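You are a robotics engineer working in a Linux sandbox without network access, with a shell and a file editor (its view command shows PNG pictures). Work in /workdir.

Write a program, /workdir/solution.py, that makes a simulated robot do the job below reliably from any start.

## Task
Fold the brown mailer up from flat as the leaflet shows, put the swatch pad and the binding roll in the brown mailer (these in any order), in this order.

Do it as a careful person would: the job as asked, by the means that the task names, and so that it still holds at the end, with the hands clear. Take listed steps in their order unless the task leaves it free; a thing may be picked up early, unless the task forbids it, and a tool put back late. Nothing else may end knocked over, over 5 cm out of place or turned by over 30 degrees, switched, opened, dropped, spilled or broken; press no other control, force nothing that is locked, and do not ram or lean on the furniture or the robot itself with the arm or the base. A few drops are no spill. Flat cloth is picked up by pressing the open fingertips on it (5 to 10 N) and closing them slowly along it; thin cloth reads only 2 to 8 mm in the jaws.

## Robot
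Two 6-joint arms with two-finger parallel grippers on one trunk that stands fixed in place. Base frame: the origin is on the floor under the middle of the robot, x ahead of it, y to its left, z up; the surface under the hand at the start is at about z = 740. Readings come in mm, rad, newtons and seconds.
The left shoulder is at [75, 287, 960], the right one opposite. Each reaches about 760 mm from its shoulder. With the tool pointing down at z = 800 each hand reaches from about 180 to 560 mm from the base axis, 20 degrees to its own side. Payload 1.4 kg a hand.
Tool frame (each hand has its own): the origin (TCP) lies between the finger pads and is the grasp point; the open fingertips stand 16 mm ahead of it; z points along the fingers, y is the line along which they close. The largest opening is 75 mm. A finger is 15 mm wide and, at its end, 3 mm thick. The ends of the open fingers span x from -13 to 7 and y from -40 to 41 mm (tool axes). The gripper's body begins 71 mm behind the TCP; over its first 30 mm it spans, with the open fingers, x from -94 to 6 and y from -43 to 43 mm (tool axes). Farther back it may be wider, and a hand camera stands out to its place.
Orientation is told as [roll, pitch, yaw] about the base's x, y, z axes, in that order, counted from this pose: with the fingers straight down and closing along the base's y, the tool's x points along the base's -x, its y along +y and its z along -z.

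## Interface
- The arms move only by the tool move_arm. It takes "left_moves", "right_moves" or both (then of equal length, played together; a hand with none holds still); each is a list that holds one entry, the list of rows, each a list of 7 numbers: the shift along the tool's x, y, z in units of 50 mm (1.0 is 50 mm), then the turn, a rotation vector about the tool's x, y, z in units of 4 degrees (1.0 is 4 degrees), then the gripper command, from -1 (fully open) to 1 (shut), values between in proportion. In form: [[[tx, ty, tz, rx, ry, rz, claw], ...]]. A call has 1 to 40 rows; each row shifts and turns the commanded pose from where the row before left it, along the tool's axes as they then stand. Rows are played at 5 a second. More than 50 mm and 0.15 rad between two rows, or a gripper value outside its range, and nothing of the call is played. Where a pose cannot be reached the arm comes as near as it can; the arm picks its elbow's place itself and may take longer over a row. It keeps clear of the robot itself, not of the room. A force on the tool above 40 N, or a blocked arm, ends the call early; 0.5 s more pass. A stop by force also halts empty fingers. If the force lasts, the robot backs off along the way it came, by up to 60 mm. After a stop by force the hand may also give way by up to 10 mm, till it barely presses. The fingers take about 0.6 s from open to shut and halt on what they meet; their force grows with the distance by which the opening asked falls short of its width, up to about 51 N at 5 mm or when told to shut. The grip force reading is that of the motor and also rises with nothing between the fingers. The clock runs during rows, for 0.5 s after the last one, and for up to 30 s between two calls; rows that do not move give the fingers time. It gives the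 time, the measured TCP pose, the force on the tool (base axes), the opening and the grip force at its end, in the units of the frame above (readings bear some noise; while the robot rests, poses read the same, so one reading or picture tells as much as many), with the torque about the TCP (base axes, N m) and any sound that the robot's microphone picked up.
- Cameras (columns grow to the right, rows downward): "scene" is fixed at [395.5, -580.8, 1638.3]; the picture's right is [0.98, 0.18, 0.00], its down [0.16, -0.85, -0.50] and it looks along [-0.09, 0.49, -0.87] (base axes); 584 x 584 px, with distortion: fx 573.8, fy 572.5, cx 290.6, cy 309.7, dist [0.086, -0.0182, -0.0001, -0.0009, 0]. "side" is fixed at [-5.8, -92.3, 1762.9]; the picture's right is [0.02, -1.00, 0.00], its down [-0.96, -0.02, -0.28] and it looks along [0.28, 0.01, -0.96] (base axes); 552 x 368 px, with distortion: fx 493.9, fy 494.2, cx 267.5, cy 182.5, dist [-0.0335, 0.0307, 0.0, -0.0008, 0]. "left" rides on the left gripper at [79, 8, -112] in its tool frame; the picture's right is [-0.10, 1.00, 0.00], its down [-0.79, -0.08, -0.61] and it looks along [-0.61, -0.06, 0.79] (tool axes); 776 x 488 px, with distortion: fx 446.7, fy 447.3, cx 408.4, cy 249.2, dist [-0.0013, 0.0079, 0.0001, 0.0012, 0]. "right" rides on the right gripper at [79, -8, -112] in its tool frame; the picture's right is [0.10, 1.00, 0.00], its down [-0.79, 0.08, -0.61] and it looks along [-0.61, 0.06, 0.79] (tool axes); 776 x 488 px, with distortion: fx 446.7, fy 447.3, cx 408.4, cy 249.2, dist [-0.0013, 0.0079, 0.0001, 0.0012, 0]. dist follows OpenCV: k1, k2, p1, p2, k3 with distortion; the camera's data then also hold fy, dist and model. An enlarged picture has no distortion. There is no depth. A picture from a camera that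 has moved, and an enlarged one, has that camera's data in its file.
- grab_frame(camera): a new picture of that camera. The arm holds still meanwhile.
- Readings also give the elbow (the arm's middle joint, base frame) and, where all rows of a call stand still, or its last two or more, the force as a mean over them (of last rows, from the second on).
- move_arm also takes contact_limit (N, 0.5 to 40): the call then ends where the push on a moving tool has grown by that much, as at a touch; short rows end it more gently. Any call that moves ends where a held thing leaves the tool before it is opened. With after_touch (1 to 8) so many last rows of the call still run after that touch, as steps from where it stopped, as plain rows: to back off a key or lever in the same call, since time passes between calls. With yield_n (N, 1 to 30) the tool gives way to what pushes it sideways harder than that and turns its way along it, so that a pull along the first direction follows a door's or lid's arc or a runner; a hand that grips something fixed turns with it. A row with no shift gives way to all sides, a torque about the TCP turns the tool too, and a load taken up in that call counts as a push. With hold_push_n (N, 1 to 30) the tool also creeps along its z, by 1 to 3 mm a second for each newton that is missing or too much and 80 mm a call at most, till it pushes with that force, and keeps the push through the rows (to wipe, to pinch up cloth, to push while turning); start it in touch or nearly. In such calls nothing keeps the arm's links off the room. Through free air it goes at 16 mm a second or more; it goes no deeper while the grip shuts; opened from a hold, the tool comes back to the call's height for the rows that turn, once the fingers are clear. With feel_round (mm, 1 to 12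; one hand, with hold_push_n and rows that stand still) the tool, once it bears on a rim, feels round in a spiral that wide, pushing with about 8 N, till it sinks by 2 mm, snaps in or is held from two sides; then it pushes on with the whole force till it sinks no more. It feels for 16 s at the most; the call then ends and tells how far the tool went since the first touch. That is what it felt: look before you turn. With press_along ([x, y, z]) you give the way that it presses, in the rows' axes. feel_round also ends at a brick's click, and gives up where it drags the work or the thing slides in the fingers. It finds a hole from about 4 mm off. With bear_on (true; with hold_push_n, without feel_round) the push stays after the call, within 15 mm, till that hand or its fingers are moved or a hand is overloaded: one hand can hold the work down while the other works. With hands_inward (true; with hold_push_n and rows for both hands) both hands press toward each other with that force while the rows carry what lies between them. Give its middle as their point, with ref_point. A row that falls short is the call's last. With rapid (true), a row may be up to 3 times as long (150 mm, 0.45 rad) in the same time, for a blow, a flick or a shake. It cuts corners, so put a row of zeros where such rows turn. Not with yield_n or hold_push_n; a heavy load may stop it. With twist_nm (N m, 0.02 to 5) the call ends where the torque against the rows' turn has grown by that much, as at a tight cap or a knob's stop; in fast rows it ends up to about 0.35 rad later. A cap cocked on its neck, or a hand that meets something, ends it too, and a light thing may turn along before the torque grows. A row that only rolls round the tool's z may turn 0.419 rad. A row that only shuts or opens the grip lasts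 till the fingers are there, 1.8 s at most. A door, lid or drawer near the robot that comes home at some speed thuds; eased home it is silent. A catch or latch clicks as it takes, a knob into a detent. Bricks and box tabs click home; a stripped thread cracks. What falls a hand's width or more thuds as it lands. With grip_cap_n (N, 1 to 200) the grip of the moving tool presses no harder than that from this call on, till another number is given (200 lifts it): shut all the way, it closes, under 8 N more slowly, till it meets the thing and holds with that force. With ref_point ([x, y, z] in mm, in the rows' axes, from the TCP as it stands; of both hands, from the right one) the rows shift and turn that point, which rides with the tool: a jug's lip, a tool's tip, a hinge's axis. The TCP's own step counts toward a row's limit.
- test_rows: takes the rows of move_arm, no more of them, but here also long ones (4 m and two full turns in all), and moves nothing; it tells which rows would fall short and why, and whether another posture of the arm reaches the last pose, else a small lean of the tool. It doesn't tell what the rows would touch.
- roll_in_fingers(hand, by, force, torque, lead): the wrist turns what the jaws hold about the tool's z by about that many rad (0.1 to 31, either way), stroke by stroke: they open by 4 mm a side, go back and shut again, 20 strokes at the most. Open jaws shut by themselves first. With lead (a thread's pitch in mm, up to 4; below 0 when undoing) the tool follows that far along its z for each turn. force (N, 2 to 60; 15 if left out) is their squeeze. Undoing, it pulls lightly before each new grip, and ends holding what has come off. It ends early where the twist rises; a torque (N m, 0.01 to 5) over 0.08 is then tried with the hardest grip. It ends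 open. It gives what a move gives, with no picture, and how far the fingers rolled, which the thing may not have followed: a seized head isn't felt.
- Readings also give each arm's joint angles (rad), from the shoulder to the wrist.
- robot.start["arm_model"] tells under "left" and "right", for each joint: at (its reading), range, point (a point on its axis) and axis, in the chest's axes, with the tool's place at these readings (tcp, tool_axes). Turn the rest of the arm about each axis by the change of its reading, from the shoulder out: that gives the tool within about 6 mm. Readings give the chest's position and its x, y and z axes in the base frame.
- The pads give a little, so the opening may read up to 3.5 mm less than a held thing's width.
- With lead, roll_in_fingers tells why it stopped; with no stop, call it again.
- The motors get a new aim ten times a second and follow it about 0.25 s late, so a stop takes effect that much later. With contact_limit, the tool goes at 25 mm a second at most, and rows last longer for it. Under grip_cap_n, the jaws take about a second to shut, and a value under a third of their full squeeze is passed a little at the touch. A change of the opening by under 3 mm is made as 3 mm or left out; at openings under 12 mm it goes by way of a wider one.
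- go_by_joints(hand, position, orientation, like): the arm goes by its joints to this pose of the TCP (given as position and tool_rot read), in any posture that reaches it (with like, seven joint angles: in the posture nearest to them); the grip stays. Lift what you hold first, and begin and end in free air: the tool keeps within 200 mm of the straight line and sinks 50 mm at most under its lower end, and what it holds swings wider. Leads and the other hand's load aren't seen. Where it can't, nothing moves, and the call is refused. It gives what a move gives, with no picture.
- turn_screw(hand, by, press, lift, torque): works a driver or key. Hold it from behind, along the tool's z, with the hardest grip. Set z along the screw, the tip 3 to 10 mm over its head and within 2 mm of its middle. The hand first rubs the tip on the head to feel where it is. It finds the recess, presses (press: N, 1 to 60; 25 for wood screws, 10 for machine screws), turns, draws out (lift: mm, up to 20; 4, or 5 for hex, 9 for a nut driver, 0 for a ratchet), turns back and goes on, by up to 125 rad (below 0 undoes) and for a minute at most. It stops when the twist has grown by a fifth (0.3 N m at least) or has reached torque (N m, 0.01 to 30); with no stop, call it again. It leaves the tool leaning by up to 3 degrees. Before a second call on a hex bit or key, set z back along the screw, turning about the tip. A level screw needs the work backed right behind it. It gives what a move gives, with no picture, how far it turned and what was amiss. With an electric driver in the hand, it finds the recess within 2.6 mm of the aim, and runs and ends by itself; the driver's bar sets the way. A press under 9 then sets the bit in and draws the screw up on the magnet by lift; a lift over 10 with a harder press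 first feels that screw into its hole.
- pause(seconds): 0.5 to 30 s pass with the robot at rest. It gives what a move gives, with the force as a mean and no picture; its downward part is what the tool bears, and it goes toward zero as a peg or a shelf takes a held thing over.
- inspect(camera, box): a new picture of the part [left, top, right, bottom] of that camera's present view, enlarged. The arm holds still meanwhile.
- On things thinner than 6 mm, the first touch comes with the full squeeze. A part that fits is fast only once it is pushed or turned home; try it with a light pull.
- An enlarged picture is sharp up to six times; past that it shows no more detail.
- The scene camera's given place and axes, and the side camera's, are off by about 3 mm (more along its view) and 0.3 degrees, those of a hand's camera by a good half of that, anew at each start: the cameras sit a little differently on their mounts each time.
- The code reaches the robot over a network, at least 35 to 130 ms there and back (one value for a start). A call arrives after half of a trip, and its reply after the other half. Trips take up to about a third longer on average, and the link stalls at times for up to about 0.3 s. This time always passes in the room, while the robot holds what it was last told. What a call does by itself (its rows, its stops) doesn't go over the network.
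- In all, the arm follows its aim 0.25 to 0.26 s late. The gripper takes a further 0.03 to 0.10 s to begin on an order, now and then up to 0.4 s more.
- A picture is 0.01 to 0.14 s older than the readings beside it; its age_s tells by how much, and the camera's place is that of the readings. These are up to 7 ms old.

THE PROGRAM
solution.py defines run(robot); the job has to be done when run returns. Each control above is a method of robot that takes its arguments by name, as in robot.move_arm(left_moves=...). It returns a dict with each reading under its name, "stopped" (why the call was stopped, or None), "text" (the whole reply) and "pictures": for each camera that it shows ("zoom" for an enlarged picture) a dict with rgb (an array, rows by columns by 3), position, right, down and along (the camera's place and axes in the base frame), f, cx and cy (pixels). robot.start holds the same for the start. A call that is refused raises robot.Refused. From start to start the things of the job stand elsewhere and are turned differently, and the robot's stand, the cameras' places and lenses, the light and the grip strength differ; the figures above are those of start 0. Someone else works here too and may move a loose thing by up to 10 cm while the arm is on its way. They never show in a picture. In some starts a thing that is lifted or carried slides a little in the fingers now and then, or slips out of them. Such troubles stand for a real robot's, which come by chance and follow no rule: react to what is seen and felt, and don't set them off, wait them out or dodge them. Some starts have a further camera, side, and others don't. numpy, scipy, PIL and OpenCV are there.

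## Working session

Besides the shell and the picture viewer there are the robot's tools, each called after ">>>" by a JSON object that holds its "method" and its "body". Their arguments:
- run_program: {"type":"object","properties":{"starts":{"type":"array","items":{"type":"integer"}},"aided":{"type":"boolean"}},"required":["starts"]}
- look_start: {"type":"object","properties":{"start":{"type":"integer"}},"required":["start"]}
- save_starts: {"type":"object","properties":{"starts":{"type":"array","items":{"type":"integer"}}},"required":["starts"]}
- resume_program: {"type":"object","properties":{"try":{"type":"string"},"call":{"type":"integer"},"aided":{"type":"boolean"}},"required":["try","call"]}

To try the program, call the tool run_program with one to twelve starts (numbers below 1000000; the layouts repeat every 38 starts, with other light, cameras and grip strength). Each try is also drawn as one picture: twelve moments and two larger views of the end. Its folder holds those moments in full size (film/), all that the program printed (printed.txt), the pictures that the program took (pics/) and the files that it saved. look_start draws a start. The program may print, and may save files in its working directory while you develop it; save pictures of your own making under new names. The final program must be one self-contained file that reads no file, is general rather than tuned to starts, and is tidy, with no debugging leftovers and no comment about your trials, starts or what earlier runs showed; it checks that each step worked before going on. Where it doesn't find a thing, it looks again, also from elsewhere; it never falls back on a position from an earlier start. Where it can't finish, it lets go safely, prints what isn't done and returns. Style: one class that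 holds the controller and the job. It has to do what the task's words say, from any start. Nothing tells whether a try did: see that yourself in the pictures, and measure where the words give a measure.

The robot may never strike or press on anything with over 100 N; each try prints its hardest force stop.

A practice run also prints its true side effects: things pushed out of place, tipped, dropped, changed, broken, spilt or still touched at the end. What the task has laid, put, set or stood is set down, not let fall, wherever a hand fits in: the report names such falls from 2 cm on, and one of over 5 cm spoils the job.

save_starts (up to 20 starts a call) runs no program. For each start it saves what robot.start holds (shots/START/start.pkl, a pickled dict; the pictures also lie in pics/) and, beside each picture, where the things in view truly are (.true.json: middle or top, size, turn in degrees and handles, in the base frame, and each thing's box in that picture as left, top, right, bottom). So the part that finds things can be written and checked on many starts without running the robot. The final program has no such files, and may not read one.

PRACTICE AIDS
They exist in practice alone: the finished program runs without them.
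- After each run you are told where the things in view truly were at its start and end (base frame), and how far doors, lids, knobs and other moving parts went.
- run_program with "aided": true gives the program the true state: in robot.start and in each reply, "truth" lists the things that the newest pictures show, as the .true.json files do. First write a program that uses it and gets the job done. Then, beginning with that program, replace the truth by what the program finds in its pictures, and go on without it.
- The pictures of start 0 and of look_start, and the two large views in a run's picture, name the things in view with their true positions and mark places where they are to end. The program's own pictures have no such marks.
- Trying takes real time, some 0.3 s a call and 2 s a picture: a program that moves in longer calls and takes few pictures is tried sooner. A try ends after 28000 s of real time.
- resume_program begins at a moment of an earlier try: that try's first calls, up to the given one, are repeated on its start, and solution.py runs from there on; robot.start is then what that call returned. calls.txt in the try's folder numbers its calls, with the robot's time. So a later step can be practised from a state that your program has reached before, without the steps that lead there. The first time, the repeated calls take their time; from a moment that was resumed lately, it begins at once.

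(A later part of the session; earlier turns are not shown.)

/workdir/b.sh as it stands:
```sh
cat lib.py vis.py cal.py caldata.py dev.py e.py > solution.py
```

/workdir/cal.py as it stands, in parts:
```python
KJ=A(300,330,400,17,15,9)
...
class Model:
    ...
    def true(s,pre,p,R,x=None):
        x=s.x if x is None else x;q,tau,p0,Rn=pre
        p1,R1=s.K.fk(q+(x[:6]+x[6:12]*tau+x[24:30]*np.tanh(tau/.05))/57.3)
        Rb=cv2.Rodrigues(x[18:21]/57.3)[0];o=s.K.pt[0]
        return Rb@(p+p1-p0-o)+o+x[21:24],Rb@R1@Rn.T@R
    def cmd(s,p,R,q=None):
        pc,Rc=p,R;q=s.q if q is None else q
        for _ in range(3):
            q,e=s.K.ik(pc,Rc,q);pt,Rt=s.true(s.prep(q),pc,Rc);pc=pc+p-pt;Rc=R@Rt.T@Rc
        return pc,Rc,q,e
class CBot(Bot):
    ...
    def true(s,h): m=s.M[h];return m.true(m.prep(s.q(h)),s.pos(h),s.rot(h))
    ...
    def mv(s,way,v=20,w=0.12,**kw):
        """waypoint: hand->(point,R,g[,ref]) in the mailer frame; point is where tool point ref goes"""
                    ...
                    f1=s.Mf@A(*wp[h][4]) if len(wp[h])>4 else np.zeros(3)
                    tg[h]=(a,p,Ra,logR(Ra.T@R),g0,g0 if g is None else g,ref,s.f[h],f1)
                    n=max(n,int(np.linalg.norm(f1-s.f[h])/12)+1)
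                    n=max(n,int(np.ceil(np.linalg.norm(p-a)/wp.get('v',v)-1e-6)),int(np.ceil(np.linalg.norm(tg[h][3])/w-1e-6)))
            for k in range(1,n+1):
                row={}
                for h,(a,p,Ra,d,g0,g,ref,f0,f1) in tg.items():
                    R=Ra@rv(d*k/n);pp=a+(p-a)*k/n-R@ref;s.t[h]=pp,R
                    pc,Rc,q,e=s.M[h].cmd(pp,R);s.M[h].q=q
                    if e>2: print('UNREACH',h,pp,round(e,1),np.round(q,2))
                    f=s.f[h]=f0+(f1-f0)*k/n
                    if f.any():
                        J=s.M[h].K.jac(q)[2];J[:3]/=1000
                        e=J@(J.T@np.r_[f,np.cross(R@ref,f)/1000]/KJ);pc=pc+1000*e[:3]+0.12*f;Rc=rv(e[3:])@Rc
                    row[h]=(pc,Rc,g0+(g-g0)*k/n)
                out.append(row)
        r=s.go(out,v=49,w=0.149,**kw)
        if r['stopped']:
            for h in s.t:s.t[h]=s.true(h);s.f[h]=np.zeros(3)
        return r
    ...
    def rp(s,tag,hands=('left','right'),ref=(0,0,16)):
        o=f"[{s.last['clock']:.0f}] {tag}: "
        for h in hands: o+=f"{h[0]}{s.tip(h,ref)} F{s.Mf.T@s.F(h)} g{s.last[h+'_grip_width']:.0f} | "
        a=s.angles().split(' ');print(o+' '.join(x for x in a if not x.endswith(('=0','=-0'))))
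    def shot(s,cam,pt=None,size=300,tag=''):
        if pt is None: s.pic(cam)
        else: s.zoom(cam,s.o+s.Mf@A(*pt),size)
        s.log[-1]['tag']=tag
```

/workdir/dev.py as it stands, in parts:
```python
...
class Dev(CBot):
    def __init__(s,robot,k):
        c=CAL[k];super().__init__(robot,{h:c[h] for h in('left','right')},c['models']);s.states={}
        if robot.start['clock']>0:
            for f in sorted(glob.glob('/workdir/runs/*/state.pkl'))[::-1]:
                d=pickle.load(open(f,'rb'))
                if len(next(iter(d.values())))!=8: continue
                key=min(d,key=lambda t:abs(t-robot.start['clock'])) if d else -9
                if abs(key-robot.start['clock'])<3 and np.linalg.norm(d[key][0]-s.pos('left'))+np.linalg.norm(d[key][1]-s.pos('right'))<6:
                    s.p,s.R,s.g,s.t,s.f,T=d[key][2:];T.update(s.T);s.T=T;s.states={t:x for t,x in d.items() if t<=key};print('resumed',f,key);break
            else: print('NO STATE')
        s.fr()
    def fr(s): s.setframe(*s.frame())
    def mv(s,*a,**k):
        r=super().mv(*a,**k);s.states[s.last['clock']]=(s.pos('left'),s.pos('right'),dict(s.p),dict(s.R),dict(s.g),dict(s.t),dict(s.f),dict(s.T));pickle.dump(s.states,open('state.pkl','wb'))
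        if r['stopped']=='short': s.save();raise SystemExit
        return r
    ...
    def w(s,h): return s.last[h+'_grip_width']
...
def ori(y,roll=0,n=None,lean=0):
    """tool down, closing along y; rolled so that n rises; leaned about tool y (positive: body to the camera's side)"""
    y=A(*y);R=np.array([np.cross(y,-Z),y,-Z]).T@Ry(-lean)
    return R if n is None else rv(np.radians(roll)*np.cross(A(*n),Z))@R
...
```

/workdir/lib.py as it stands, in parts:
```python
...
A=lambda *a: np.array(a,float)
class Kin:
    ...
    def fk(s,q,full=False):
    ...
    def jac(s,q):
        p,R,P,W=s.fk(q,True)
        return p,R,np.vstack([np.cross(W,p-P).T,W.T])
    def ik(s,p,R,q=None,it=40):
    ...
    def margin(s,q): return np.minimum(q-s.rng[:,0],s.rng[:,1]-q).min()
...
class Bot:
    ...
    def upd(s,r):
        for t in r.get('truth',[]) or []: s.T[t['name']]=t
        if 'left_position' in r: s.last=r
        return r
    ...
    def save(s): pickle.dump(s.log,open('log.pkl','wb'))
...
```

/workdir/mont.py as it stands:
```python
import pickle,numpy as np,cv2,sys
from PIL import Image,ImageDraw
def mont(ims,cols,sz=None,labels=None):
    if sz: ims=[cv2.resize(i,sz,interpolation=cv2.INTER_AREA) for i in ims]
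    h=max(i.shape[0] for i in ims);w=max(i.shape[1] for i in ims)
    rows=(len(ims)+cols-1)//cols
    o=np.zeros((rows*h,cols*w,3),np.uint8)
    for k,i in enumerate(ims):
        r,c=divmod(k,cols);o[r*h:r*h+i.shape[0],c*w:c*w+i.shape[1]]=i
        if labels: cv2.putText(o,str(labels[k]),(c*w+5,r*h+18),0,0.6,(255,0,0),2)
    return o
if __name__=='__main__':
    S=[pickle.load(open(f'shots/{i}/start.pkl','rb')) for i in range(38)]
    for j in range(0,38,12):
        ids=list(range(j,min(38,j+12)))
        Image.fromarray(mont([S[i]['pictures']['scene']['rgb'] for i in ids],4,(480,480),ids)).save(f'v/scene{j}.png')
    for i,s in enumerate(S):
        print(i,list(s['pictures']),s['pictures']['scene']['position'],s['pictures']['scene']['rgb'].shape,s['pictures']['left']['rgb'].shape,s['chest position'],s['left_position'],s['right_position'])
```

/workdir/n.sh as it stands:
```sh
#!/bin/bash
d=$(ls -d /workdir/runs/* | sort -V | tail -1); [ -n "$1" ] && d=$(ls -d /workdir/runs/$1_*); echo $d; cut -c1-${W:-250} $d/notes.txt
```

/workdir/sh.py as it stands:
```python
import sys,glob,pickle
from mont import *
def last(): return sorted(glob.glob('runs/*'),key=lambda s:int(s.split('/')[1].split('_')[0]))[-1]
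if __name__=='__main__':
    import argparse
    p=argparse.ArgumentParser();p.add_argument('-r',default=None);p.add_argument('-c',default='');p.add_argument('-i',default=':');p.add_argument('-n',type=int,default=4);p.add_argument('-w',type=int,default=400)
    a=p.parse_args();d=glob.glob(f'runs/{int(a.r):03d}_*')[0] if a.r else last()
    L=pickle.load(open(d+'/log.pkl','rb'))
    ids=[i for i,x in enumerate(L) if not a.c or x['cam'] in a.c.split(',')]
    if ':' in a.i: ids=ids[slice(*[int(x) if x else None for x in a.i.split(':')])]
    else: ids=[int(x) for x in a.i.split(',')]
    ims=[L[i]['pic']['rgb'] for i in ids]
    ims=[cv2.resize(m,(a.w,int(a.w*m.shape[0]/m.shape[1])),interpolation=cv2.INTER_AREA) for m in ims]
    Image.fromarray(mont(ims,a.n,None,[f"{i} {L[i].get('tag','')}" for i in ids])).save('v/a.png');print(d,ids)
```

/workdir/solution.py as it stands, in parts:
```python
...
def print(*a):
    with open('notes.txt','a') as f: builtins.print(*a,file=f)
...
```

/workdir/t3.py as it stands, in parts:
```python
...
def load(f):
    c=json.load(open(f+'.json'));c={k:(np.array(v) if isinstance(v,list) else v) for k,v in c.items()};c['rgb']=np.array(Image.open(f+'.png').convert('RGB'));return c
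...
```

View /workdir/start0/pics/000_scene.png

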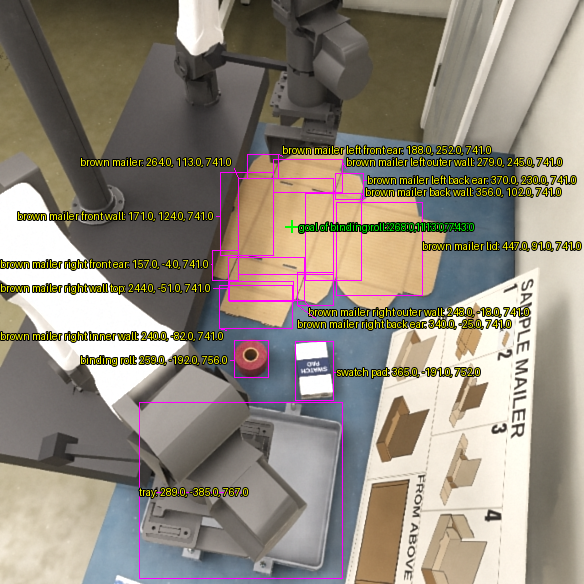

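```bash
cd /workdir && cat runs/021_start30/calls.txt | cut -c1-150 | tail -22; cat > e.py <<'EOF'
def run(robot):
    b=Dev(robot,30);h='left';n=(-1,0,0);y=(1,0,0);ref=(0,-37.5,16);V=70
    try:
        b.mv([{h:((-62,45,2.8),None,60,(0,34,16)),'n':6}]);b.rp('unload')
        b.mv([{h:((-62,45,90),None,68,(0,34,16))}]);b.fr()
        RH=ori((0,1,0),30,(0,1,0),10)
        b.mv([{'right':((20,-100,100),RH,0),h:((-130,V,70),ori(y,-15,n,20),75,ref)},{'right':((20,-15,20),None,0),h:((-122,V,6),None,75,ref)},{'right':((20,-15,2.8),None,0),'v':5},{'right':((20,-15,2.8),None,0,(0,0,16),(0,0,-24))}],v=30);b.rp('hold')
        def W(a,F=4):
            t=np.radians(a);e=A(-np.cos(t),0,np.sin(t));nn=A(np.sin(t),0,np.cos(t));H=A(-64,V,1.4)
            p=H+58*e-1.4*nn-19*A(-.3,0,.95) if a<72 else H+39*e-1.4*nn
            return {h:(p,None,75,ref,F*nn)}
        b.mv([W(24,0)]);b.rp('touch',[h],ref);lo=24
        for top in (70,90,110,130,150,165):
            b.mv([W(a) for a in np.arange(lo+6,top,8)]+[W(top)],v=10);b.rp(f'to{top}',[h],ref)
            if top in(90,165):b.shot('left')
            lo=top*.5-12
            b.mv([W(a,0) for a in np.arange(top-8,lo,-10)]+[W(lo,0)],v=12);b.rp(f'back',[h],ref)
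        b.upd(robot.pause(seconds=20));b.rp('wait');b.shot('left')
    except SystemExit: pass
    b.save()
EOF
sh b.sh; W=300 ./n.sh 021
```

```text
1 4.6 s move_arm
2 5.9 s move_arm
3 7.2 s move_arm
4 8.9 s move_arm
5 10.1 s move_arm
6 11.3 s move_arm
7 12.5 s move_arm
8 13.7 s move_arm
9 13.8 s grab_frame
10 16.3 s move_arm
11 16.4 s grab_frame
12 17.9 s move_arm
13 19.6 s move_arm
14 21.4 s move_arm
15 22.6 s move_arm
16 23.8 s move_arm
17 23.9 s grab_frame
18 26.4 s move_arm
19 26.4 s grab_frame
/workdir/runs/021_start30
[5] down m-1.19 r-0.9: l[-55.2  48.1  -2.9] F[-1.  -0.1 28.1] g75 f0 | M[376, 54, 741] y-74
[6] shut m-1.16 r-1.2: l[-55.5  48.7  -2.8] F[-3.6 -1.3 30.2] g69 f20 | M[375, 54, 741] y-74
[7] roll3 m-1.19 r3.3: l[-54.3  48.1  -1.9] F[-5.  -2.2 29.8] g69 f19 | M[375, 54, 741] y-74 F=6
[9] roll10 m-1.11 r9.9: l[-51.1  47.4  -1.1] F[-5.8 -2.2 31.3] g69 f22 | M[375, 54, 741] y-74 F=14.9
[10] roll17 m-1.10 r16.5: l[-50.5  47.2  -3.2] F[-7.3 -1.8 33.3] g68 f17 | M[375, 54, 741] y-74 F=23.1
[11] roll24 m-0.98 r24.1: l[-54.1  46.7  -3.2] F[-6.7 -2.3 33.3] g63 f12 | M[375, 54, 741] y-74 F=30.9
[12] roll30 m-0.88 r29.9: l[-54.6  47.3  -4.9] F[-4.3 -2.6 35.2] g63 f9 | M[375, 54, 741] y-74 F=37.3
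[14] roll35 m-0.76 r34.8: l[-54.5  47.1  -5.2] F[-2.4 -2.9 35.4] g62 f6 | M[375, 54, 741] y-74 F=42.8
[16] back: l[-58.9  47.4  -1.4] F[-3.3 -2.1 27.4] g75 f0 | M[375, 54, 741] y-74 F=16.4
[18] shut m-0.95 r1.8: l[-59.8  49.2  -3.3] F[-1.8 -2.1 30.8] g63 f16 | M[375, 54, 741] y-74 F=16.4
[20] roll10 m-0.91 r10.8: l[-55.4  47.4  -2.5] F[-7.6 -2.6 33.3] g62 f15 | M[375, 54, 741] y-74 F=28
[21] roll20 m-0.85 r20.7: l[-54.5  47.2  -3.8] F[-7.1 -2.3 34.1] g61 f15 | M[375, 54, 741] y-74 F=39.8
[23] roll30 m-0.76 r30.9: l[-56.4  47.5  -5. ] F[-3.8 -3.3 34.4] g58 f10 | M[375, 54, 741] y-74 F=50.6
[24] roll35 m-0.73 r35.4: l[-57.5  47.1  -5.1] F[-3.6 -3.4 34.9] g56 f7 | M[375, 54, 741] y-74 F=54.8
[26] back: l[-62.1  48.   -1.9] F[-3.1 -2.5 30.7] g68 f0 | M[375, 54, 742] y-74 F=24
```

>>> {"method": "resume_program", "body": {"try": "021_start30", "call": 19, "aided": true}}

```text
start 30: the program ran to its end; ended at 85 s after 20 calls; force stops 1, the hardest at 40 N; side effects: mailer is still touched; picture: runs/024_start30/film.png
truly, at the start (base frame, mm): brown mailer middle [376.0, 54.0, 741.0], turned -74.0 degrees; swatch pad middle [343.0, -251.0, 752.0], turned 157.0 degrees; brown mailer inside top [379.0, 55.0, 743.0], turned -74.0 degrees; binding roll middle [516.0, -200.0, 756.0], turned 172.0 degrees; brown mailer front wall middle [287.0, 28.0, 741.0], turned to 0.0 degrees (shut 90.0, open 0.0); brown mailer right front ear middle [323.0, -95.0, 741.0], turned to -0.0 degrees (shut 90.0, open 0.0); brown mailer right inner wall middle [430.0, -135.0, 741.0], turned to 0.0 degrees (shut 90.0, open 0.0); brown mailer right wall top middle [422.0, -104.0, 741.0], turned to 0.0 degrees (shut 90.0, open 0.0); brown mailer left front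 ear middle [252.0, 152.0, 741.0], turned to -0.0 degrees (shut 90.0, open 0.0); brown mailer right outer wall middle [413.0, -73.0, 741.0], turned to 0.0 degrees (shut 90.0, open 0.0); brown mailer left outer wall middle [339.0, 181.0, 741.0], turned to 0.0 degrees (shut 90.0, open 0.0); brown mailer left wall top middle [330.0, 212.0, 741.0], turned to 0.0 degrees (shut 90.0, open 0.0); brown mailer left inner wall middle [321.0, 243.0, 741.0], turned to 0.0 degrees (shut 90.0, open 0.0); brown mailer back wall middle [465.0, 80.0, 741.0], turned to -0.0 degrees (shut 90.0, open 0.0); tray middle [389.0, -435.0, 767.0], turned -90.0 degrees; brown mailer right back ear middle [500.0, -44.0, 741.0], turned to 0.0 degrees (shut 90.0, open 0.0)
truly, at the end (base frame, mm): brown mailer middle [397.0, 110.0, 741.0], turned -83.0 degrees; swatch pad middle [343.0, -251.0, 752.0], turned 157.0 degrees; brown mailer inside top [401.0, 111.0, 743.0], turned -83.0 degrees; binding roll middle [516.0, -200.0, 756.0], turned 172.0 degrees; brown mailer front wall middle [307.0, 100.0, 753.0], turned to 24.5 degrees (shut 90.0, open 0.0); brown mailer back wall middle [489.0, 121.0, 741.0], turned to 0.0 degrees (shut 90.0, open 0.0); brown mailer right outer wall middle [412.0, -21.0, 742.0], turned to 0.2 degrees (shut 90.0, open 0.0); brown mailer right back ear middle [503.0, -7.0, 742.0], turned to 0.5 degrees (shut 90.0, open 0.0); brown mailer left front ear middle [293.0, 227.0, 753.0], turned to -0.0 degrees (shut 90.0, open 0.0); brown mailer right wall top middle [416.0, -54.0, 742.0], turned to -0.0 degrees (shut 90.0, open 0.0); brown mailer right front ear middle [323.0, -28.0, 753.0], turned to -0.0 degrees (shut 90.0, open 0.0); brown mailer left outer wall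 middle [381.0, 242.0, 742.0], turned to 0.1 degrees (shut 90.0, open 0.0); brown mailer right inner wall middle [420.0, -85.0, 742.0], turned to -0.0 degrees (shut 90.0, open 0.0); brown mailer lid middle [580.0, 132.0, 741.0], turned to -0.0 degrees (shut 90.0, open 0.0); brown mailer left wall top middle [378.0, 274.0, 742.0], turned to -0.1 degrees (shut 90.0, open 0.0); brown mailer right lid wing middle [595.0, 19.0, 742.0], turned to 0.0 degrees (shut 90.0, open 0.0)
truly, parts that move: brown mailer front wall turns from 90 (shut) to 0 (open) degrees: 0 at the start, 0 to 43.7 on the way, 24.5 at the end; brown mailer right front ear turns from 90 (shut) to 0 (open) degrees: -0 at the start, -0 to -0 on the way, -0 at the end; brown mailer right inner wall turns from 90 (shut) to 0 (open) degrees: 0 at the start, 0 to 0 on the way, -0 at the end; brown mailer right wall top turns from 90 (shut) to 0 (open) degrees: 0 at the start, 0 to 0 on the way, -0 at the end; brown mailer left front ear turns from 90 (shut) to 0 (open) degrees: -0 at the start, -0 to -0 on the way, -0 at the end; brown mailer right outer wall turns from 90 (shut) to 0 (open) degrees: 0 at the start, 0 to 0.6 on the way, 0.2 at the end; brown mailer left outer wall turns from 90 (shut) to 0 (open) degrees: 0 at the start, 0 to 0.4 on the way, 0.1 at the end; brown mailer left wall top turns from 90 (shut) to 0 (open) degrees: 0 at the start, -0.1 to 0 on the way, -0.1 at the end
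```

```bash
cd /workdir && W=300 ./n.sh
```

```text
/workdir/runs/024_start30
resumed /workdir/runs/023_start30/state.pkl 26.4
[29] unload: l[-91.3  46.1   0.2] F[-4.3 -1.8 28.2] g61 f0 | r[-105.3 -239.2  196.8] F[0.7 0.3 0. ] g75 f0 | M[375, 54, 742] y-74 F=24
STOPPED stopped in row 15 (left hand): the force on the tool passed its limit at 40 N (the readings are from after the stop); the commanded pose is now the measured one
[34] hold: l[-83.3  63.8   7.1] F[1.4 2.4 5.6] g74 f0 | r[45.5 14.1  4.6] F[-2.1  0.4  1.9] g0 f37 | M[372, 100, 741] y-74 F=23.8
[35] touch: l[-112.1   70.4    5.5] F[-0.3 -2.  -0.8] g74 f0 | M[372, 100, 741] y-74 F=23.8
[37] to70: l[-78.5  74.8  36.3] F[-4.3  1.6 -1.6] g74 f2 | M[382, 104, 745] y-77 t3 F=43.7 B=3
[38] back: l[-112.1   70.1    5.6] F[-0.1  0.2  0.4] g74 f0 | M[382, 104, 741] y-77 F=24.9
[41] to90: l[-64.2  76.2  38.6] F[-2.9  1.7 -1.4] g74 f1 | M[398, 111, 743] y-83 t1 F=41.5 B=1.3
[43] back: l[-107.1   70.3   14. ] F[ 0.  -0.2  1.5] g74 f0 | M[398, 110, 741] y-83 F=24.5
[46] to110: l[-36.5  69.2  38.9] F[-1.2  0.1  0.8] g74 f0 | M[398, 110, 741] y-83 F=24.5
[48] back: l[-101.3   70.7   21.8] F[0.5 0.5 2.3] g74 f0 | M[398, 110, 741] y-83 F=24.5
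[51] to130: l[-28.6  71.1  31. ] F[-1.2  1.1  0.6] g74 f0 | M[397, 110, 741] y-83 F=24.5
[53] back: l[-93.8  70.6  28.8] F[0.1 1.6 1.3] g74 f0 | M[397, 110, 741] y-83 F=24.5
[56] to150: l[-23.9  73.9  20.3] F[-1.3  0.6  0.1] g74 f0 | M[397, 110, 741] y-83 F=24.5
[59] back: l[-85.   71.   33.4] F[ 1.6 -0.1  0.4] g74 f0 | M[397, 110, 741] y-83 F=24.5
[62] to165: l[-23.5  74.4  10.6] F[-1.9  0.6  0.1] g74 f0 | M[397, 110, 741] y-83 F=24.5
[65] back: l[-78.7  70.5  37.3] F[ 0.2 -0.5 -0.5] g74 f0 | M[397, 110, 741] y-83 F=24.5
[85] wait: l[-41.9  70.7  43.1] F[ 0.7 -0.8 -0.7] g74 f0 | r[50.8 12.3  4.9] F[0.2 0.1 1.8] g0 f38 | M[397, 110, 741] y-83 F=24.5
```

```bash
cd /workdir && python3 - <<'EOF'
import pickle,numpy as np
np.set_printoptions(precision=1,suppress=True)
for r in ('021','024'):
    d=pickle.load(open(f'runs/{r}_start30/state.pkl','rb'))
    for t,x in d.items():
        if r=='024' and not 25<t<36: continue
        print(r,t,'meas',x[0],'cmd',x[2]['left'],'t',x[5]['left'][0],'f',x[6]['left'])
EOF
ls runs/021_start30 runs/024_start30; tail -30 runs/021_start30/solution.py 2>/dev/null | head -40
```

```text
021 4.6 meas [269.7  73.1 753.2] cmd [259.4  61.6 741.9] t [277.1  72.5 757.6] f [  0.   0. -30.]
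021 5.9 meas [271.8  74.2 753.1] cmd [263.3  62.6 741.9] t [280.   73.3 757.7] f [  0.   0. -30.]
021 7.2 meas [274.5  74.2 757. ] cmd [277.3  63.2 745.1] t [281.3  73.7 760.6] f [  1.9   0.6 -30. ]
021 8.9 meas [280.3  75.2 762. ] cmd [305.2  64.6 745.3] t [283.6  74.3 764.5] f [  6.4   1.8 -30. ]
021 10.1 meas [283.8  76.3 763.8] cmd [322.4  66.2 742.2] t [286.4  75.1 768.2] f [  7.7   2.2 -30. ]
021 11.3 meas [286.2  76.6 767. ] cmd [334.4  68.  737. ] t [289.6  76.  771.4] f [  7.7   2.2 -30. ]
021 12.5 meas [288.7  78.  767.6] cmd [343.3  70.1 730.7] t [292.6  76.9 773.9] f [  7.7   2.2 -30. ]
021 13.7 meas [291.8  78.8 769. ] cmd [349.4  72.1 724.4] t [295.3  77.7 775.7] f [  7.7   2.2 -30. ]
021 16.3 meas [267.1  71.4 756.8] cmd [264.1  63.3 746.1] t [277.6  72.6 758.8] f [  0.   0. -25.]
021 17.9 meas [271.3  74.5 754.5] cmd [269.6  63.6 743.2] t [283.   74.2 758.8] f [  0.   0. -30.]
021 19.6 meas [279.6  75.1 760.6] cmd [308.7  65.5 744.6] t [286.2  75.1 764.1] f [  6.4   1.8 -30. ]
021 21.4 meas [285.1  76.7 764.3] cmd [331.   67.7 739. ] t [290.1  76.2 768.7] f [  7.7   2.2 -30. ]
021 22.6 meas [289.3  78.5 766.8] cmd [346.3  70.9 728.9] t [294.8  77.5 772.6] f [  7.7   2.2 -30. ]
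021 23.8 meas [291.4  78.7 767.7] cmd [352.1  72.9 722.4] t [297.4  78.3 774.2] f [  7.7   2.2 -30. ]
021 26.4 meas [267.5  72.  756.7] cmd [268.5  64.4 746. ] t [280.9  73.6 758.8] f [  0.   0. -25.]
024 26.4 meas [267.5  72.  756.7] cmd [309.7 112.7 799.3] t [311.5 115.1 797.9] f [0. 0. 0.]
024 28.8 meas [271.4  71.7 757.1] cmd [266.   69.  758.1] t [269.9  70.2 757.4] f [0. 0. 0.]
024 30.5 meas [279.5  70.6 833. ] cmd [267.4  68.5 845.3] t [269.9  70.2 844.6] f [0. 0. 0.]
024 34.1 meas [270.1  95.8 763.2] cmd [270.1  95.8 763.2] t [273.4  97.8 761.7] f [0. 0. 0.]
024 34.9 meas [276.2 104.4 767.6] cmd [276.8 104.  767.5] t [279.9 106.1 766. ] f [0. 0. 0.]
runs/021_start30:
calls.txt
film
film.png
log.pkl
notes.txt
pics
printed.txt
solution.py
state.pkl

runs/024_start30:
calls.txt
film
film.png
log.pkl
notes.txt
pics
printed.txt
solution.py
state.pkl
    n=A(*n);y=sg*n;ref=lambda g=None:(0,-sg*(b.w(h) if g is None else g)/2,16);pt=lambda z:(P[0],P[1],z);O=lambda a:ori(y,a,n,lean)
    def rp(t): b.rp(t+' m%.2f r%.1f'%(b.Mf.T@A(*b.last[h+'_moment'])@np.cross(n,Z),np.degrees(np.arcsin(sg*b.true(h)[1][2,1]))),[h],ref())
    if land:
        b.mv([{h:(pt(70),O(tilt),75,ref(75))},{h:(pt(12),None,75,ref(75))},{h:(pt(2.8),None,75,ref(75)),'v':4},{h:(pt(2.8),None,75,ref(75),-N*Z)}],v=30);rp('down')
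    b.mv({h:(pt(2.8),None,span-9,ref(span),-N*Z)},grip_cap_n=cap);rp('shut')
    for a in rolls:
        b.mv({h:(pt(2.8),O(a),span-9,ref(span),-N*Z-n*lat*min(1,max(a,0)/12)),'n':3});rp(f'roll{a}')
        if b.w(h)<span-8: return False
    return True
def run(robot):
    b=Dev(robot,30);h='left';n=(-1,0,0);sg=-1;P=(-52,45);y=(1,0,0);D=(0,0,-25)
    try:
        squeeze(b,h,P,n,sg,(3,10,17,24,30,35),cap=21,N=30,lat=8)
        b.shot('left');ref=lambda g:(0,g/2,16)
        b.mv([{h:((*P,2.8),None,75,ref(75),D),'n':3},{h:((*P,2.8),ori(y,0,n),75,ref(75),D)}]);b.rp('back',[h],ref(75));b.shot('left')
        a=np.radians(b.ang('front wall'))
        squeeze(b,h,P,n,sg,(10,20,30,35),land=False,cap=18,N=30,lat=8,span=12+58*np.cos(a)-4);b.shot('left')
        b.mv([{h:((*P,2.8),None,68,ref(68),D),'n':3},{h:((*P,2.8),ori(y,0,n),68,ref(68),D)}]);b.rp('back',[h],ref(68));b.shot('left')
        if b.ang('front wall')<45: raise SystemExit
        for g in (45,35,25,15):
            b.mv({h:((*P,2.8),None,g,ref(g),D),'n':3},grip_cap_n=25);b.rp(f'g{g}',[h],ref(b.w(h)))
        b.mv({h:((-64,P[1],4),None,0,ref(0),(0,0,-3)),'n':4},grip_cap_n=200);b.rp('pinch',[h]);b.shot('left')
        for a in (10,20,26):
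            b.mv({h:((-64,P[1],4),ori(y,a,n),0,ref(0),(0,0,-5))});b.rp(f'over{a}',[h])
        b.mv({h:((-64,P[1],4),ori(y,0,n),0,ref(0))});b.rp('upright',[h])
        b.mv({h:((-64,P[1],7),None,40,ref(0)),'n':3});b.rp('open',[h])
        b.mv({h:((-64,P[1],110),None,40,ref(0))});b.rp('up',[h]);b.shot('left')
        b.upd(robot.pause(seconds=10));b.rp('wait',[h])
    except SystemExit: pass
    b.save()
```

```bash
cd /workdir && python3 - <<'EOF'
s=open('dev.py').read()
s=s.replace("def __init__(s,robot,k):","def __init__(s,robot,k,res='*'):").replace("glob.glob('/workdir/runs/*/state.pkl')","glob.glob(f'/workdir/runs/{res}_*/state.pkl')")
s=s.replace("if r['stopped']=='short': s.save();raise SystemExit","if r['stopped'] and not k.get('contact_limit'): s.save();raise SystemExit")
open('dev.py','w').write(s)
s=open('e.py').read()
s=s.replace("Dev(robot,30)","Dev(robot,30,'021')")
open('e.py','w').write(s)
EOF
sh b.sh
```

```text
(no output)
```

>>> {"method": "resume_program", "body": {"try": "021_start30", "call": 19, "aided": true}}

```text
start 30: the program ran to its end; ended at 86 s after 20 calls; force stops 0; side effects: mailer is still touched; picture: runs/025_start30/film.png
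truly, at the start (base frame, mm): brown mailer middle [376.0, 54.0, 741.0], turned -74.0 degrees; swatch pad middle [343.0, -251.0, 752.0], turned 157.0 degrees; brown mailer inside top [379.0, 55.0, 743.0], turned -74.0 degrees; binding roll middle [516.0, -200.0, 756.0], turned 172.0 degrees; brown mailer front wall middle [287.0, 28.0, 741.0], turned to 0.0 degrees (shut 90.0, open 0.0); brown mailer right front ear middle [323.0, -95.0, 741.0], turned to -0.0 degrees (shut 90.0, open 0.0); brown mailer right inner wall middle [430.0, -135.0, 741.0], turned to 0.0 degrees (shut 90.0, open 0.0); brown mailer right wall top middle [422.0, -104.0, 741.0], turned to 0.0 degrees (shut 90.0, open 0.0); brown mailer left front ear middle [252.0, 152.0, 741.0], turned to -0.0 degrees (shut 90.0, open 0.0); brown mailer right outer wall middle [413.0, -73.0, 741.0], turned to 0.0 degrees (shut 90.0, open 0.0); brown mailer left outer wall middle [339.0, 181.0, 741.0], turned to 0.0 degrees (shut 90.0, open 0.0); brown mailer left wall top middle [330.0, 212.0, 741.0], turned to 0.0 degrees (shut 90.0, open 0.0); brown mailer left inner wall middle [321.0, 243.0, 741.0], turned to 0.0 degrees (shut 90.0, open 0.0); brown mailer back wall middle [465.0, 80.0, 741.0], turned to -0.0 degrees (shut 90.0, open 0.0); tray middle [389.0, -435.0, 767.0], turned -90.0 degrees; brown mailer right back ear middle [500.0, -44.0, 741.0], turned to 0.0 degrees (shut 90.0, open 0.0)
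truly, at the end (base frame, mm): brown mailer middle [376.0, 55.0, 741.0], turned -75.0 degrees; swatch pad middle [343.0, -251.0, 752.0], turned 157.0 degrees; brown mailer inside top [379.0, 56.0, 743.0], turned -75.0 degrees; binding roll middle [516.0, -200.0, 756.0], turned 172.0 degrees; brown mailer left front ear middle [264.0, 155.0, 767.0], turned to -26.6 degrees (shut 90.0, open 0.0); brown mailer back wall middle [465.0, 80.0, 741.0], turned to 0.0 degrees (shut 90.0, open 0.0); brown mailer front wall middle [309.0, 37.0, 770.0], turned to 80.4 degrees (shut 90.0, open 0.0); brown mailer left outer wall middle [341.0, 183.0, 742.0], turned to 0.1 degrees (shut 90.0, open 0.0); brown mailer right outer wall middle [411.0, -72.0, 742.0], turned to 0.0 degrees (shut 90.0, open 0.0); brown mailer left wall top middle [332.0, 214.0, 742.0], turned to -0.0 degrees (shut 90.0, open 0.0); brown mailer right back ear middle [498.0, -44.0, 742.0], turned to 0.0 degrees (shut 90.0, open 0.0); brown mailer right front ear middle [331.0, -87.0, 767.0], turned to -26.6 degrees (shut 90.0, open 0.0); brown mailer right wall top middle [419.0, -104.0, 742.0], turned to -0.0 degrees (shut 90.0, open 0.0); brown mailer left inner wall middle [323.0, 245.0, 742.0], turned to -0.0 degrees (shut 90.0, open 0.0); brown mailer left back ear middle [430.0, 204.0, 742.0], turned to 0.0 degrees (shut 90.0, open 0.0); brown mailer lid middle [553.0, 104.0, 742.0], turned to -0.0 degrees (shut 90.0, open 0.0)
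truly, parts that move: brown mailer front wall turns from 90 (shut) to 0 (open) degrees: 0 at the start, 0 to 149.8 on the way, 80.4 at the end; brown mailer right front ear turns from 90 (shut) to 0 (open) degrees: -0 at the start, -35.2 to -0 on the way, -26.6 at the end; brown mailer right inner wall turns from 90 (shut) to 0 (open) degrees: 0 at the start, 0 to 0 on the way, -0 at the end; brown mailer right wall top turns from 90 (shut) to 0 (open) degrees: 0 at the start, 0 to 0 on the way, -0 at the end; brown mailer left front ear turns from 90 (shut) to 0 (open) degrees: -0 at the start, -35.2 to -0 on the way, -26.6 at the end; brown mailer right outer wall turns from 90 (shut) to 0 (open) degrees: 0 at the start, 0 to 0.1 on the way, 0 at the end; brown mailer left outer wall turns from 90 (shut) to 0 (open) degrees: 0 at the start, 0 to 0.4 on the way, 0.1 at the end; brown mailer left wall top turns from 90 (shut) to 0 (open) degrees: 0 at the start, 0 to 0 on the way, -0 at the end
```

```bash
cd /workdir && W=300 ./n.sh
```

```text
/workdir/runs/025_start30
resumed /workdir/runs/021_start30/state.pkl 26.4
[28] unload: l[-95.1  43.7   2.2] F[-0.  -0.1  0.9] g62 f0 | r[-105.3 -239.2  196.8] F[0.7 0.4 0. ] g75 f0 | M[375, 54, 742] y-74 F=24
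[35] hold: l[-86.7  68.4  16.1] F[0.7 1.  0.9] g75 f0 | r[ 13.2 -15.6  -5.2] F[-1.1 -3.2 28. ] g0 f41 | M[375, 54, 741] y-74 F=24
[36] touch: l[-112.6   69.3    5.3] F[-1.7 -0.   0.1] g75 f0 | M[375, 54, 741] y-74 F=24
[38] to70: l[-82.5  70.6  36. ] F[-5.7  1.5 -0.3] g75 f0 | M[375, 54, 741] y-74 F=66
[39] back: l[-112.6   69.2    4.6] F[ 0.2 -0.7  0.5] g75 f0 | M[375, 54, 741] y-74 F=30.4
[42] to90: l[-69.8  70.1  38.7] F[-5.9  1.4  1.9] g75 f0 | M[375, 54, 741] y-74 F=78.2
[44] back: l[-108.1   69.7   13.4] F[0.7 0.7 1.7] g75 f0 | M[375, 54, 741] y-74 F=37.7
[46] to110: l[-61.3  70.6  37.1] F[-7.   1.5  0.7] g75 f0 | M[376, 55, 741] y-75 F=89.1
[48] back: l[-102.3   69.1   22. ] F[ 0.7 -0.2  1.1] g75 f0 | M[376, 55, 741] y-75 F=42.7
[52] to130: l[-46.4  69.7  30.6] F[-4.2  0.8  4.8] g75 f0 | M[376, 55, 741] y-75 F=117.5
[54] back: l[-93.9  69.9  28.3] F[ 1.  -0.6  0.6] g75 f0 | M[376, 55, 741] y-75 F=58.5
[57] to150: l[-31.7  68.7  24.8] F[-3.7  1.9 16.3] g75 f0 | M[376, 55, 741] y-75 F=142.2 Lfe=-14.1 Rfe=-14.1
[60] back: l[-85.8  69.4  34.4] F[ 0.6  0.8 -2.7] g75 f0 | M[376, 55, 741] y-75 Lfe=-3.2 F=72.3 Rfe=-3.2
[63] to165: l[-29.   70.4  17.9] F[-5.8  5.9 32.2] g75 f0 | M[376, 55, 741] y-75 F=149.2 Lfe=-32.2 Rfe=-32.2
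[66] back: l[-79.   69.5  37. ] F[ 0.3  0.  -1.3] g75 f0 | M[376, 55, 741] y-75 Lfe=-26.6 F=80.4 Rfe=-26.6
[86] wait: l[-43.1  68.5  46.5] F[0.6 0.6 0.7] g75 f0 | r[ 14.1 -14.2  -4.6] F[ 0.5 -4.6 28. ] g0 f41 | M[376, 55, 741] y-75 Lfe=-26.6 F=80.4 Rfe=-26.6
```

```bash
cd /workdir && cat >> dev.py <<'EOF'
def transit(b,h,pt,R,g,ref=(0,0,16),up=130):
    """joint-space move to above pt"""
    m=b.M[h];K=m.K;p0,R0_=b.t[h]
    z=b.Mf.T@(p0+R0_@A(0,0,16)-b.o)
    if z[2]<up-10: b.mv({h:((z[0],z[1],up),None,None)},v=30)
    Rw=b.Mf@R;p=b.o+b.Mf@A(pt[0],pt[1],up)-Rw@A(*ref);best=None
    az=np.arctan2(*(p-K.pt[0])[1::-1])
    for q6 in (-1.5,0,1.5):
        q,e=K.ik(p,Rw,A(az,.8,1.4,.9,1.57,q6),80)
        if best is None or e<best[1]-.1: best=q,e
    q0=m.q.copy();q1=best[0]
    if best[1]>2: print('TRANSIT off',best)
    n=int(np.abs(q1-q0).max()/.2)+1;way=[]
    for k in range(1,n+1):
        pp,RR=K.fk(q0+(q1-q0)*k/n);way.append({h:(b.Mf.T@(pp-b.o),b.Mf.T@RR,g,(0,0,0))})
    b.mv(way,v=45,w=.145)
def lever(b,h,H,n,sg,a,r,steps,cap,N,lat=0,lean=0,bite=9,land=True,th0=0,tilt=-1.8,rep=1):
    """H: hinge point; anchor a inside; steps of (roll, angle or None for stick)"""
    n=A(*n);y=sg*n;P=A(*H,2.8)-a*n;ref=lambda g:(0,-sg*g/2,16);O=lambda x:ori(y,x,n,lean)
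    def rp(t): b.rp(t+' r%.0f'%(np.degrees(np.arcsin(sg*b.true(h)[1][2,1]))),[h],ref(b.w(h)))
    if land:
        b.mv([{h:(P+70*Z,O(tilt),75,ref(75))},{h:(P+10*Z,None,75,ref(75))},{h:(P,None,75,ref(75)),'v':4},{h:(P,None,75,ref(75),-N*Z)}],v=30);rp('down')
    p=r*np.sin(np.radians(th0));g=a+r*np.cos(np.radians(th0))
    b.mv({h:(P,None,g-bite,ref(g),-N*Z)},grip_cap_n=cap);rp('shut')
    for i,(ro,th) in enumerate(steps):
        x=np.radians(ro);d=np.arcsin((p+a*np.sin(x))/r) if th is None else np.radians(th-ro)
        g=a*np.cos(x)+r*np.cos(d)
        b.mv({h:(P,O(ro),max(0,g-bite),ref(g),-N*Z-n*lat*min(1,max(ro,0)/12)),'n':3})
        if i%rep==rep-1 or i==len(steps)-1: rp(f'{ro}/{ro+np.degrees(d):.0f} g{g:.0f}')
    return P,ref,O
EOF
cat > e.py <<'EOF'
def run(robot):
    b=Dev(robot,30);h='right';n=(1,0,0);sg=1;H=(64,-112)
    try:
        transit(b,h,(85,-112),ori(n),75,up=90)
        P,ref,O=lever(b,h,H,n,sg,15,55.7,[(x,None) for x in(3,10,18,26,34,42,50)],cap=21,N=27,lat=6);b.shot(h);b.shot('scene',(80,-100,30),300)
        b.mv([{h:(P,None,70,ref(66),-8*Z),'n':3},{h:(P,O(0),75,ref(75),-5*Z)},{h:(P+5*Z,O(0),75,ref(75))}]);b.rp('back',[h],ref(75));b.shot(h)
    except SystemExit: pass
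    b.save()
EOF
sh b.sh
```

```text
(no output)
```

>>> {"method": "run_program", "body": {"starts": [30], "aided": true}}

```text
start 30: the program ran to its end; ended at 13 s after 7 calls; force stops 1, the hardest at 46 N; side effects: mailer right side is still touched; picture: runs/026_start30/film.png
truly, at the start (base frame, mm): brown mailer middle [376.0, 54.0, 741.0], turned -74.0 degrees; swatch pad middle [343.0, -251.0, 752.0], turned 157.0 degrees; brown mailer inside top [379.0, 55.0, 743.0], turned -74.0 degrees; binding roll middle [516.0, -200.0, 756.0], turned 172.0 degrees; brown mailer front wall middle [287.0, 28.0, 741.0], turned to 0.0 degrees (shut 90.0, open 0.0); brown mailer right front ear middle [323.0, -95.0, 741.0], turned to -0.0 degrees (shut 90.0, open 0.0); brown mailer right inner wall middle [430.0, -135.0, 741.0], turned to 0.0 degrees (shut 90.0, open 0.0); brown mailer right wall top middle [422.0, -104.0, 741.0], turned to 0.0 degrees (shut 90.0, open 0.0); brown mailer left front ear middle [252.0, 152.0, 741.0], turned to -0.0 degrees (shut 90.0, open 0.0); brown mailer right outer wall middle [413.0, -73.0, 741.0], turned to 0.0 degrees (shut 90.0, open 0.0); brown mailer left outer wall middle [339.0, 181.0, 741.0], turned to 0.0 degrees (shut 90.0, open 0.0); brown mailer left wall top middle [330.0, 212.0, 741.0], turned to 0.0 degrees (shut 90.0, open 0.0); brown mailer left inner wall middle [321.0, 243.0, 741.0], turned to 0.0 degrees (shut 90.0, open 0.0); brown mailer back wall middle [465.0, 80.0, 741.0], turned to -0.0 degrees (shut 90.0, open 0.0); tray middle [389.0, -435.0, 767.0], turned -90.0 degrees; brown mailer right back ear middle [500.0, -44.0, 741.0], turned to 0.0 degrees (shut 90.0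, open 0.0)
truly, at the end (base frame, mm): brown mailer middle [376.0, 55.0, 742.0], turned -73.0 degrees; swatch pad middle [343.0, -251.0, 752.0], turned 157.0 degrees; brown mailer inside top [380.0, 56.0, 743.0], turned -73.0 degrees; binding roll middle [516.0, -200.0, 756.0], turned 172.0 degrees; brown mailer right back ear middle [500.0, -42.0, 745.0], turned to -0.0 degrees (shut 90.0, open 0.0); brown mailer right outer wall middle [414.0, -72.0, 741.0], turned to -0.0 degrees (shut 90.0, open 0.0); brown mailer right wall top middle [423.0, -103.0, 742.0], turned to 0.3 degrees (shut 90.0, open 0.0); brown mailer right lid wing middle [586.0, -1.0, 755.0], turned to 0.1 degrees (shut 90.0, open 0.0); brown mailer back wall middle [465.0, 82.0, 745.0], turned to 6.8 degrees (shut 90.0, open 0.0); brown mailer right inner wall middle [432.0, -133.0, 742.0], turned to -0.0 degrees (shut 90.0, open 0.0); brown mailer lid middle [552.0, 108.0, 755.0], turned to -0.6 degrees (shut 90.0, open 0.0); brown mailer right front ear middle [324.0, -94.0, 742.0], turned to 0.5 degrees (shut 90.0, open 0.0); brown mailer front wall middle [287.0, 29.0, 742.0], turned to 0.0 degrees (shut 90.0, open 0.0); brown mailer tuck flap middle [636.0, 132.0, 765.0], turned to 0.1 degrees (shut 90.0, open 0.0); brown mailer left back ear middle [427.0, 204.0, 745.0], turned to -0.0 degrees (shut 90.0, open 0.0); brown mailer left lid wing middle [521.0, 217.0, 755.0], turned to -0.0 degrees (shut 90.0, open 0.0)
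truly, parts that move: brown mailer front wall turns from 90 (shut) to 0 (open) degrees: 0 at the start, 0 to 0 on the way, 0 at the end; brown mailer right front ear turns from 90 (shut) to 0 (open) degrees: -0 at the start, -0 to 0.6 on the way, 0.5 at the end; brown mailer right inner wall turns from 90 (shut) to 0 (open) degrees: 0 at the start, 0 to 0 on the way, -0 at the end; brown mailer right wall top turns from 90 (shut) to 0 (open) degrees: 0 at the start, 0 to 0.3 on the way, 0.3 at the end; brown mailer left front ear turns from 90 (shut) to 0 (open) degrees: -0 at the start, -0 to -0 on the way, -0 at the end; brown mailer right outer wall turns from 90 (shut) to 0 (open) degrees: 0 at the start, 0 to 0.6 on the way, -0 at the end; brown mailer left outer wall turns from 90 (shut) to 0 (open) degrees: 0 at the start, 0 to 0 on the way, 0 at the end; brown mailer left wall top turns from 90 (shut) to 0 (open) degrees: 0 at the start, 0 to 0 on the way, 0 at the end
```

```bash
cd /workdir && W=300 ./n.sh; python3 sh.py -n 3 -w 500
```

```text
/workdir/runs/026_start30
[7] down r-3: r[  45.6 -114.1   -4.5] F[ 2.7  0.3 26.8] g75 f0 | M[376, 54, 742] y-74
[8] shut r-3: r[  46.4 -113.6   -4.2] F[ 0.8 -0.4 26.7] g71 f21 | M[376, 54, 742] y-74
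[9] 3/4 g71 r2: r[  44.4 -113.4   -3.9] F[ 4.6 -1.1 26.6] g71 f19 | M[376, 54, 742] y-74 Rbe=2.7 B=5.8
[10] 10/13 g70 r7: r[  38.9 -113.8   -7.7] F[ 3.  -1.4 26.3] g70 f22 | M[376, 54, 742] y-74 Rbe=9.7 B=13.6
[12] 18/23 g70 r15: r[  37.4 -114.2   -9.6] F[ 2.3 -2.4 34.5] g69 f17 | M[376, 54, 742] y-74 t1 Rbe=12 B=23.2
STOPPED stopped in row 3 (right hand): the force on the tool passed its limit at 46 N (the readings are from after the stop); the commanded pose is now the measured oneTraceback (most recent call last):
  File "/workdir/sh.py", line 14, in <module>
    Image.fromarray(mont(ims,a.n,None,[f"{i} {L[i].get('tag','')}" for i in ids])).save('v/a.png');print(d,ids)
                    ~~~~^^^^^^^^^^^^^^^^^^^^^^^^^^^^^^^^^^^^^^^^^^^^^^^^^^^^^^^^^
  File "/workdir/mont.py", line 5, in mont
    h=max(i.shape[0] for i in ims);w=max(i.shape[1] for i in ims)
ValueError: max() iterable argument is empty
```

```bash
cd /workdir && python3 - <<'EOF'
s=open('cal.py').read()
old=s[s.index("                    pc,Rc,q,e=s.M[h].cmd(pp,R)"):s.index("                    row[h]=(pc,Rc")]
new='''                    f=s.f[h]=f0+(f1-f0)*k/n
                    pc,Rc,q,e=s.M[h].cmd(pp+0.12*f,R);s.M[h].q=q
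                    if e>2: print('UNREACH',h,pp,round(e,1),np.round(q,2))
                    if f.any():
                        K=s.M[h].K;pa,Rb,J=K.jac(q);J[:3]/=1000
                        q2=q+J.T@np.r_[f,np.cross(R@ref,f)/1000]/KJ;pb,R2=K.fk(q2);pc=pc+pb-pa;Rc=R2@Rb.T@Rc
                        if K.margin(q2)<0: print('FFLIMIT',np.round(q2,2))
'''
s=s.replace(old,new);open('cal.py','w').write(s)
EOF
sed -i 's/N=27,lat=6/N=25,lat=6/' e.py; sh b.sh
```

```text
(no output)
```

>>> {"method": "run_program", "body": {"starts": [30], "aided": true}}

```text
start 30: the program ran to its end; ended at 21 s after 14 calls; force stops 0; side effects: none; picture: runs/027_start30/film.png
truly, at the start (base frame, mm): brown mailer middle [376.0, 54.0, 741.0], turned -74.0 degrees; swatch pad middle [343.0, -251.0, 752.0], turned 157.0 degrees; brown mailer inside top [379.0, 55.0, 743.0], turned -74.0 degrees; binding roll middle [516.0, -200.0, 756.0], turned 172.0 degrees; brown mailer front wall middle [287.0, 28.0, 741.0], turned to 0.0 degrees (shut 90.0, open 0.0); brown mailer right front ear middle [323.0, -95.0, 741.0], turned to -0.0 degrees (shut 90.0, open 0.0); brown mailer right inner wall middle [430.0, -135.0, 741.0], turned to 0.0 degrees (shut 90.0, open 0.0); brown mailer right wall top middle [422.0, -104.0, 741.0], turned to 0.0 degrees (shut 90.0, open 0.0); brown mailer left front ear middle [252.0, 152.0, 741.0], turned to -0.0 degrees (shut 90.0, open 0.0); brown mailer right outer wall middle [413.0, -73.0, 741.0], turned to 0.0 degrees (shut 90.0, open 0.0); brown mailer left outer wall middle [339.0, 181.0, 741.0], turned to 0.0 degrees (shut 90.0, open 0.0); brown mailer left wall top middle [330.0, 212.0, 741.0], turned to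 0.0 degrees (shut 90.0, open 0.0); brown mailer left inner wall middle [321.0, 243.0, 741.0], turned to 0.0 degrees (shut 90.0, open 0.0); brown mailer back wall middle [465.0, 80.0, 741.0], turned to -0.0 degrees (shut 90.0, open 0.0); tray middle [389.0, -435.0, 767.0], turned -90.0 degrees; brown mailer right back ear middle [500.0, -44.0, 741.0], turned to 0.0 degrees (shut 90.0, open 0.0)
truly, at the end (base frame, mm): brown mailer middle [377.0, 55.0, 742.0], turned -74.0 degrees; swatch pad middle [343.0, -251.0, 752.0], turned 157.0 degrees; brown mailer inside top [380.0, 56.0, 743.0], turned -74.0 degrees; binding roll middle [516.0, -200.0, 756.0], turned 172.0 degrees; brown mailer right back ear middle [500.0, -43.0, 743.0], turned to 0.1 degrees (shut 90.0, open 0.0); brown mailer right outer wall middle [413.0, -73.0, 742.0], turned to -0.0 degrees (shut 90.0, open 0.0); brown mailer right wall top middle [422.0, -104.0, 742.0], turned to 0.1 degrees (shut 90.0, open 0.0); brown mailer right lid wing middle [587.0, -3.0, 748.0], turned to -0.0 degrees (shut 90.0, open 0.0); brown mailer back wall middle [466.0, 81.0, 743.0], turned to 3.6 degrees (shut 90.0, open 0.0); brown mailer right inner wall middle [431.0, -134.0, 742.0], turned to -0.0 degrees (shut 90.0, open 0.0); brown mailer lid middle [554.0, 106.0, 748.0], turned to -1.0 degrees (shut 90.0, open 0.0); brown mailer right front ear middle [324.0, -94.0, 742.0], turned to 0.5 degrees (shut 90.0, open 0.0); brown mailer front wall middle [287.0, 29.0, 742.0], turned to -0.0 degrees (shut 90.0, open 0.0); brown mailer tuck flap middle [638.0, 130.0, 752.0], turned to -0.1 degrees (shut 90.0, open 0.0); brown mailer left back ear middle [429.0, 204.0, 743.0], turned to -0.0 degrees (shut 90.0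, open 0.0); brown mailer left lid wing middle [524.0, 215.0, 748.0], turned to -0.0 degrees (shut 90.0, open 0.0)
truly, parts that move: brown mailer front wall turns from 90 (shut) to 0 (open) degrees: 0 at the start, 0 to 0 on the way, -0 at the end; brown mailer right front ear turns from 90 (shut) to 0 (open) degrees: -0 at the start, -0 to 0.5 on the way, 0.5 at the end; brown mailer right inner wall turns from 90 (shut) to 0 (open) degrees: 0 at the start, 0 to 0 on the way, -0 at the end; brown mailer right wall top turns from 90 (shut) to 0 (open) degrees: 0 at the start, 0 to 0.1 on the way, 0.1 at the end; brown mailer left front ear turns from 90 (shut) to 0 (open) degrees: -0 at the start, -0 to -0 on the way, -0 at the end; brown mailer right outer wall turns from 90 (shut) to 0 (open) degrees: 0 at the start, 0 to 0.2 on the way, -0 at the end; brown mailer left outer wall turns from 90 (shut) to 0 (open) degrees: 0 at the start, 0 to 0 on the way, 0 at the end; brown mailer left wall top turns from 90 (shut) to 0 (open) degrees: 0 at the start, 0 to 0 on the way, 0 at the end
```

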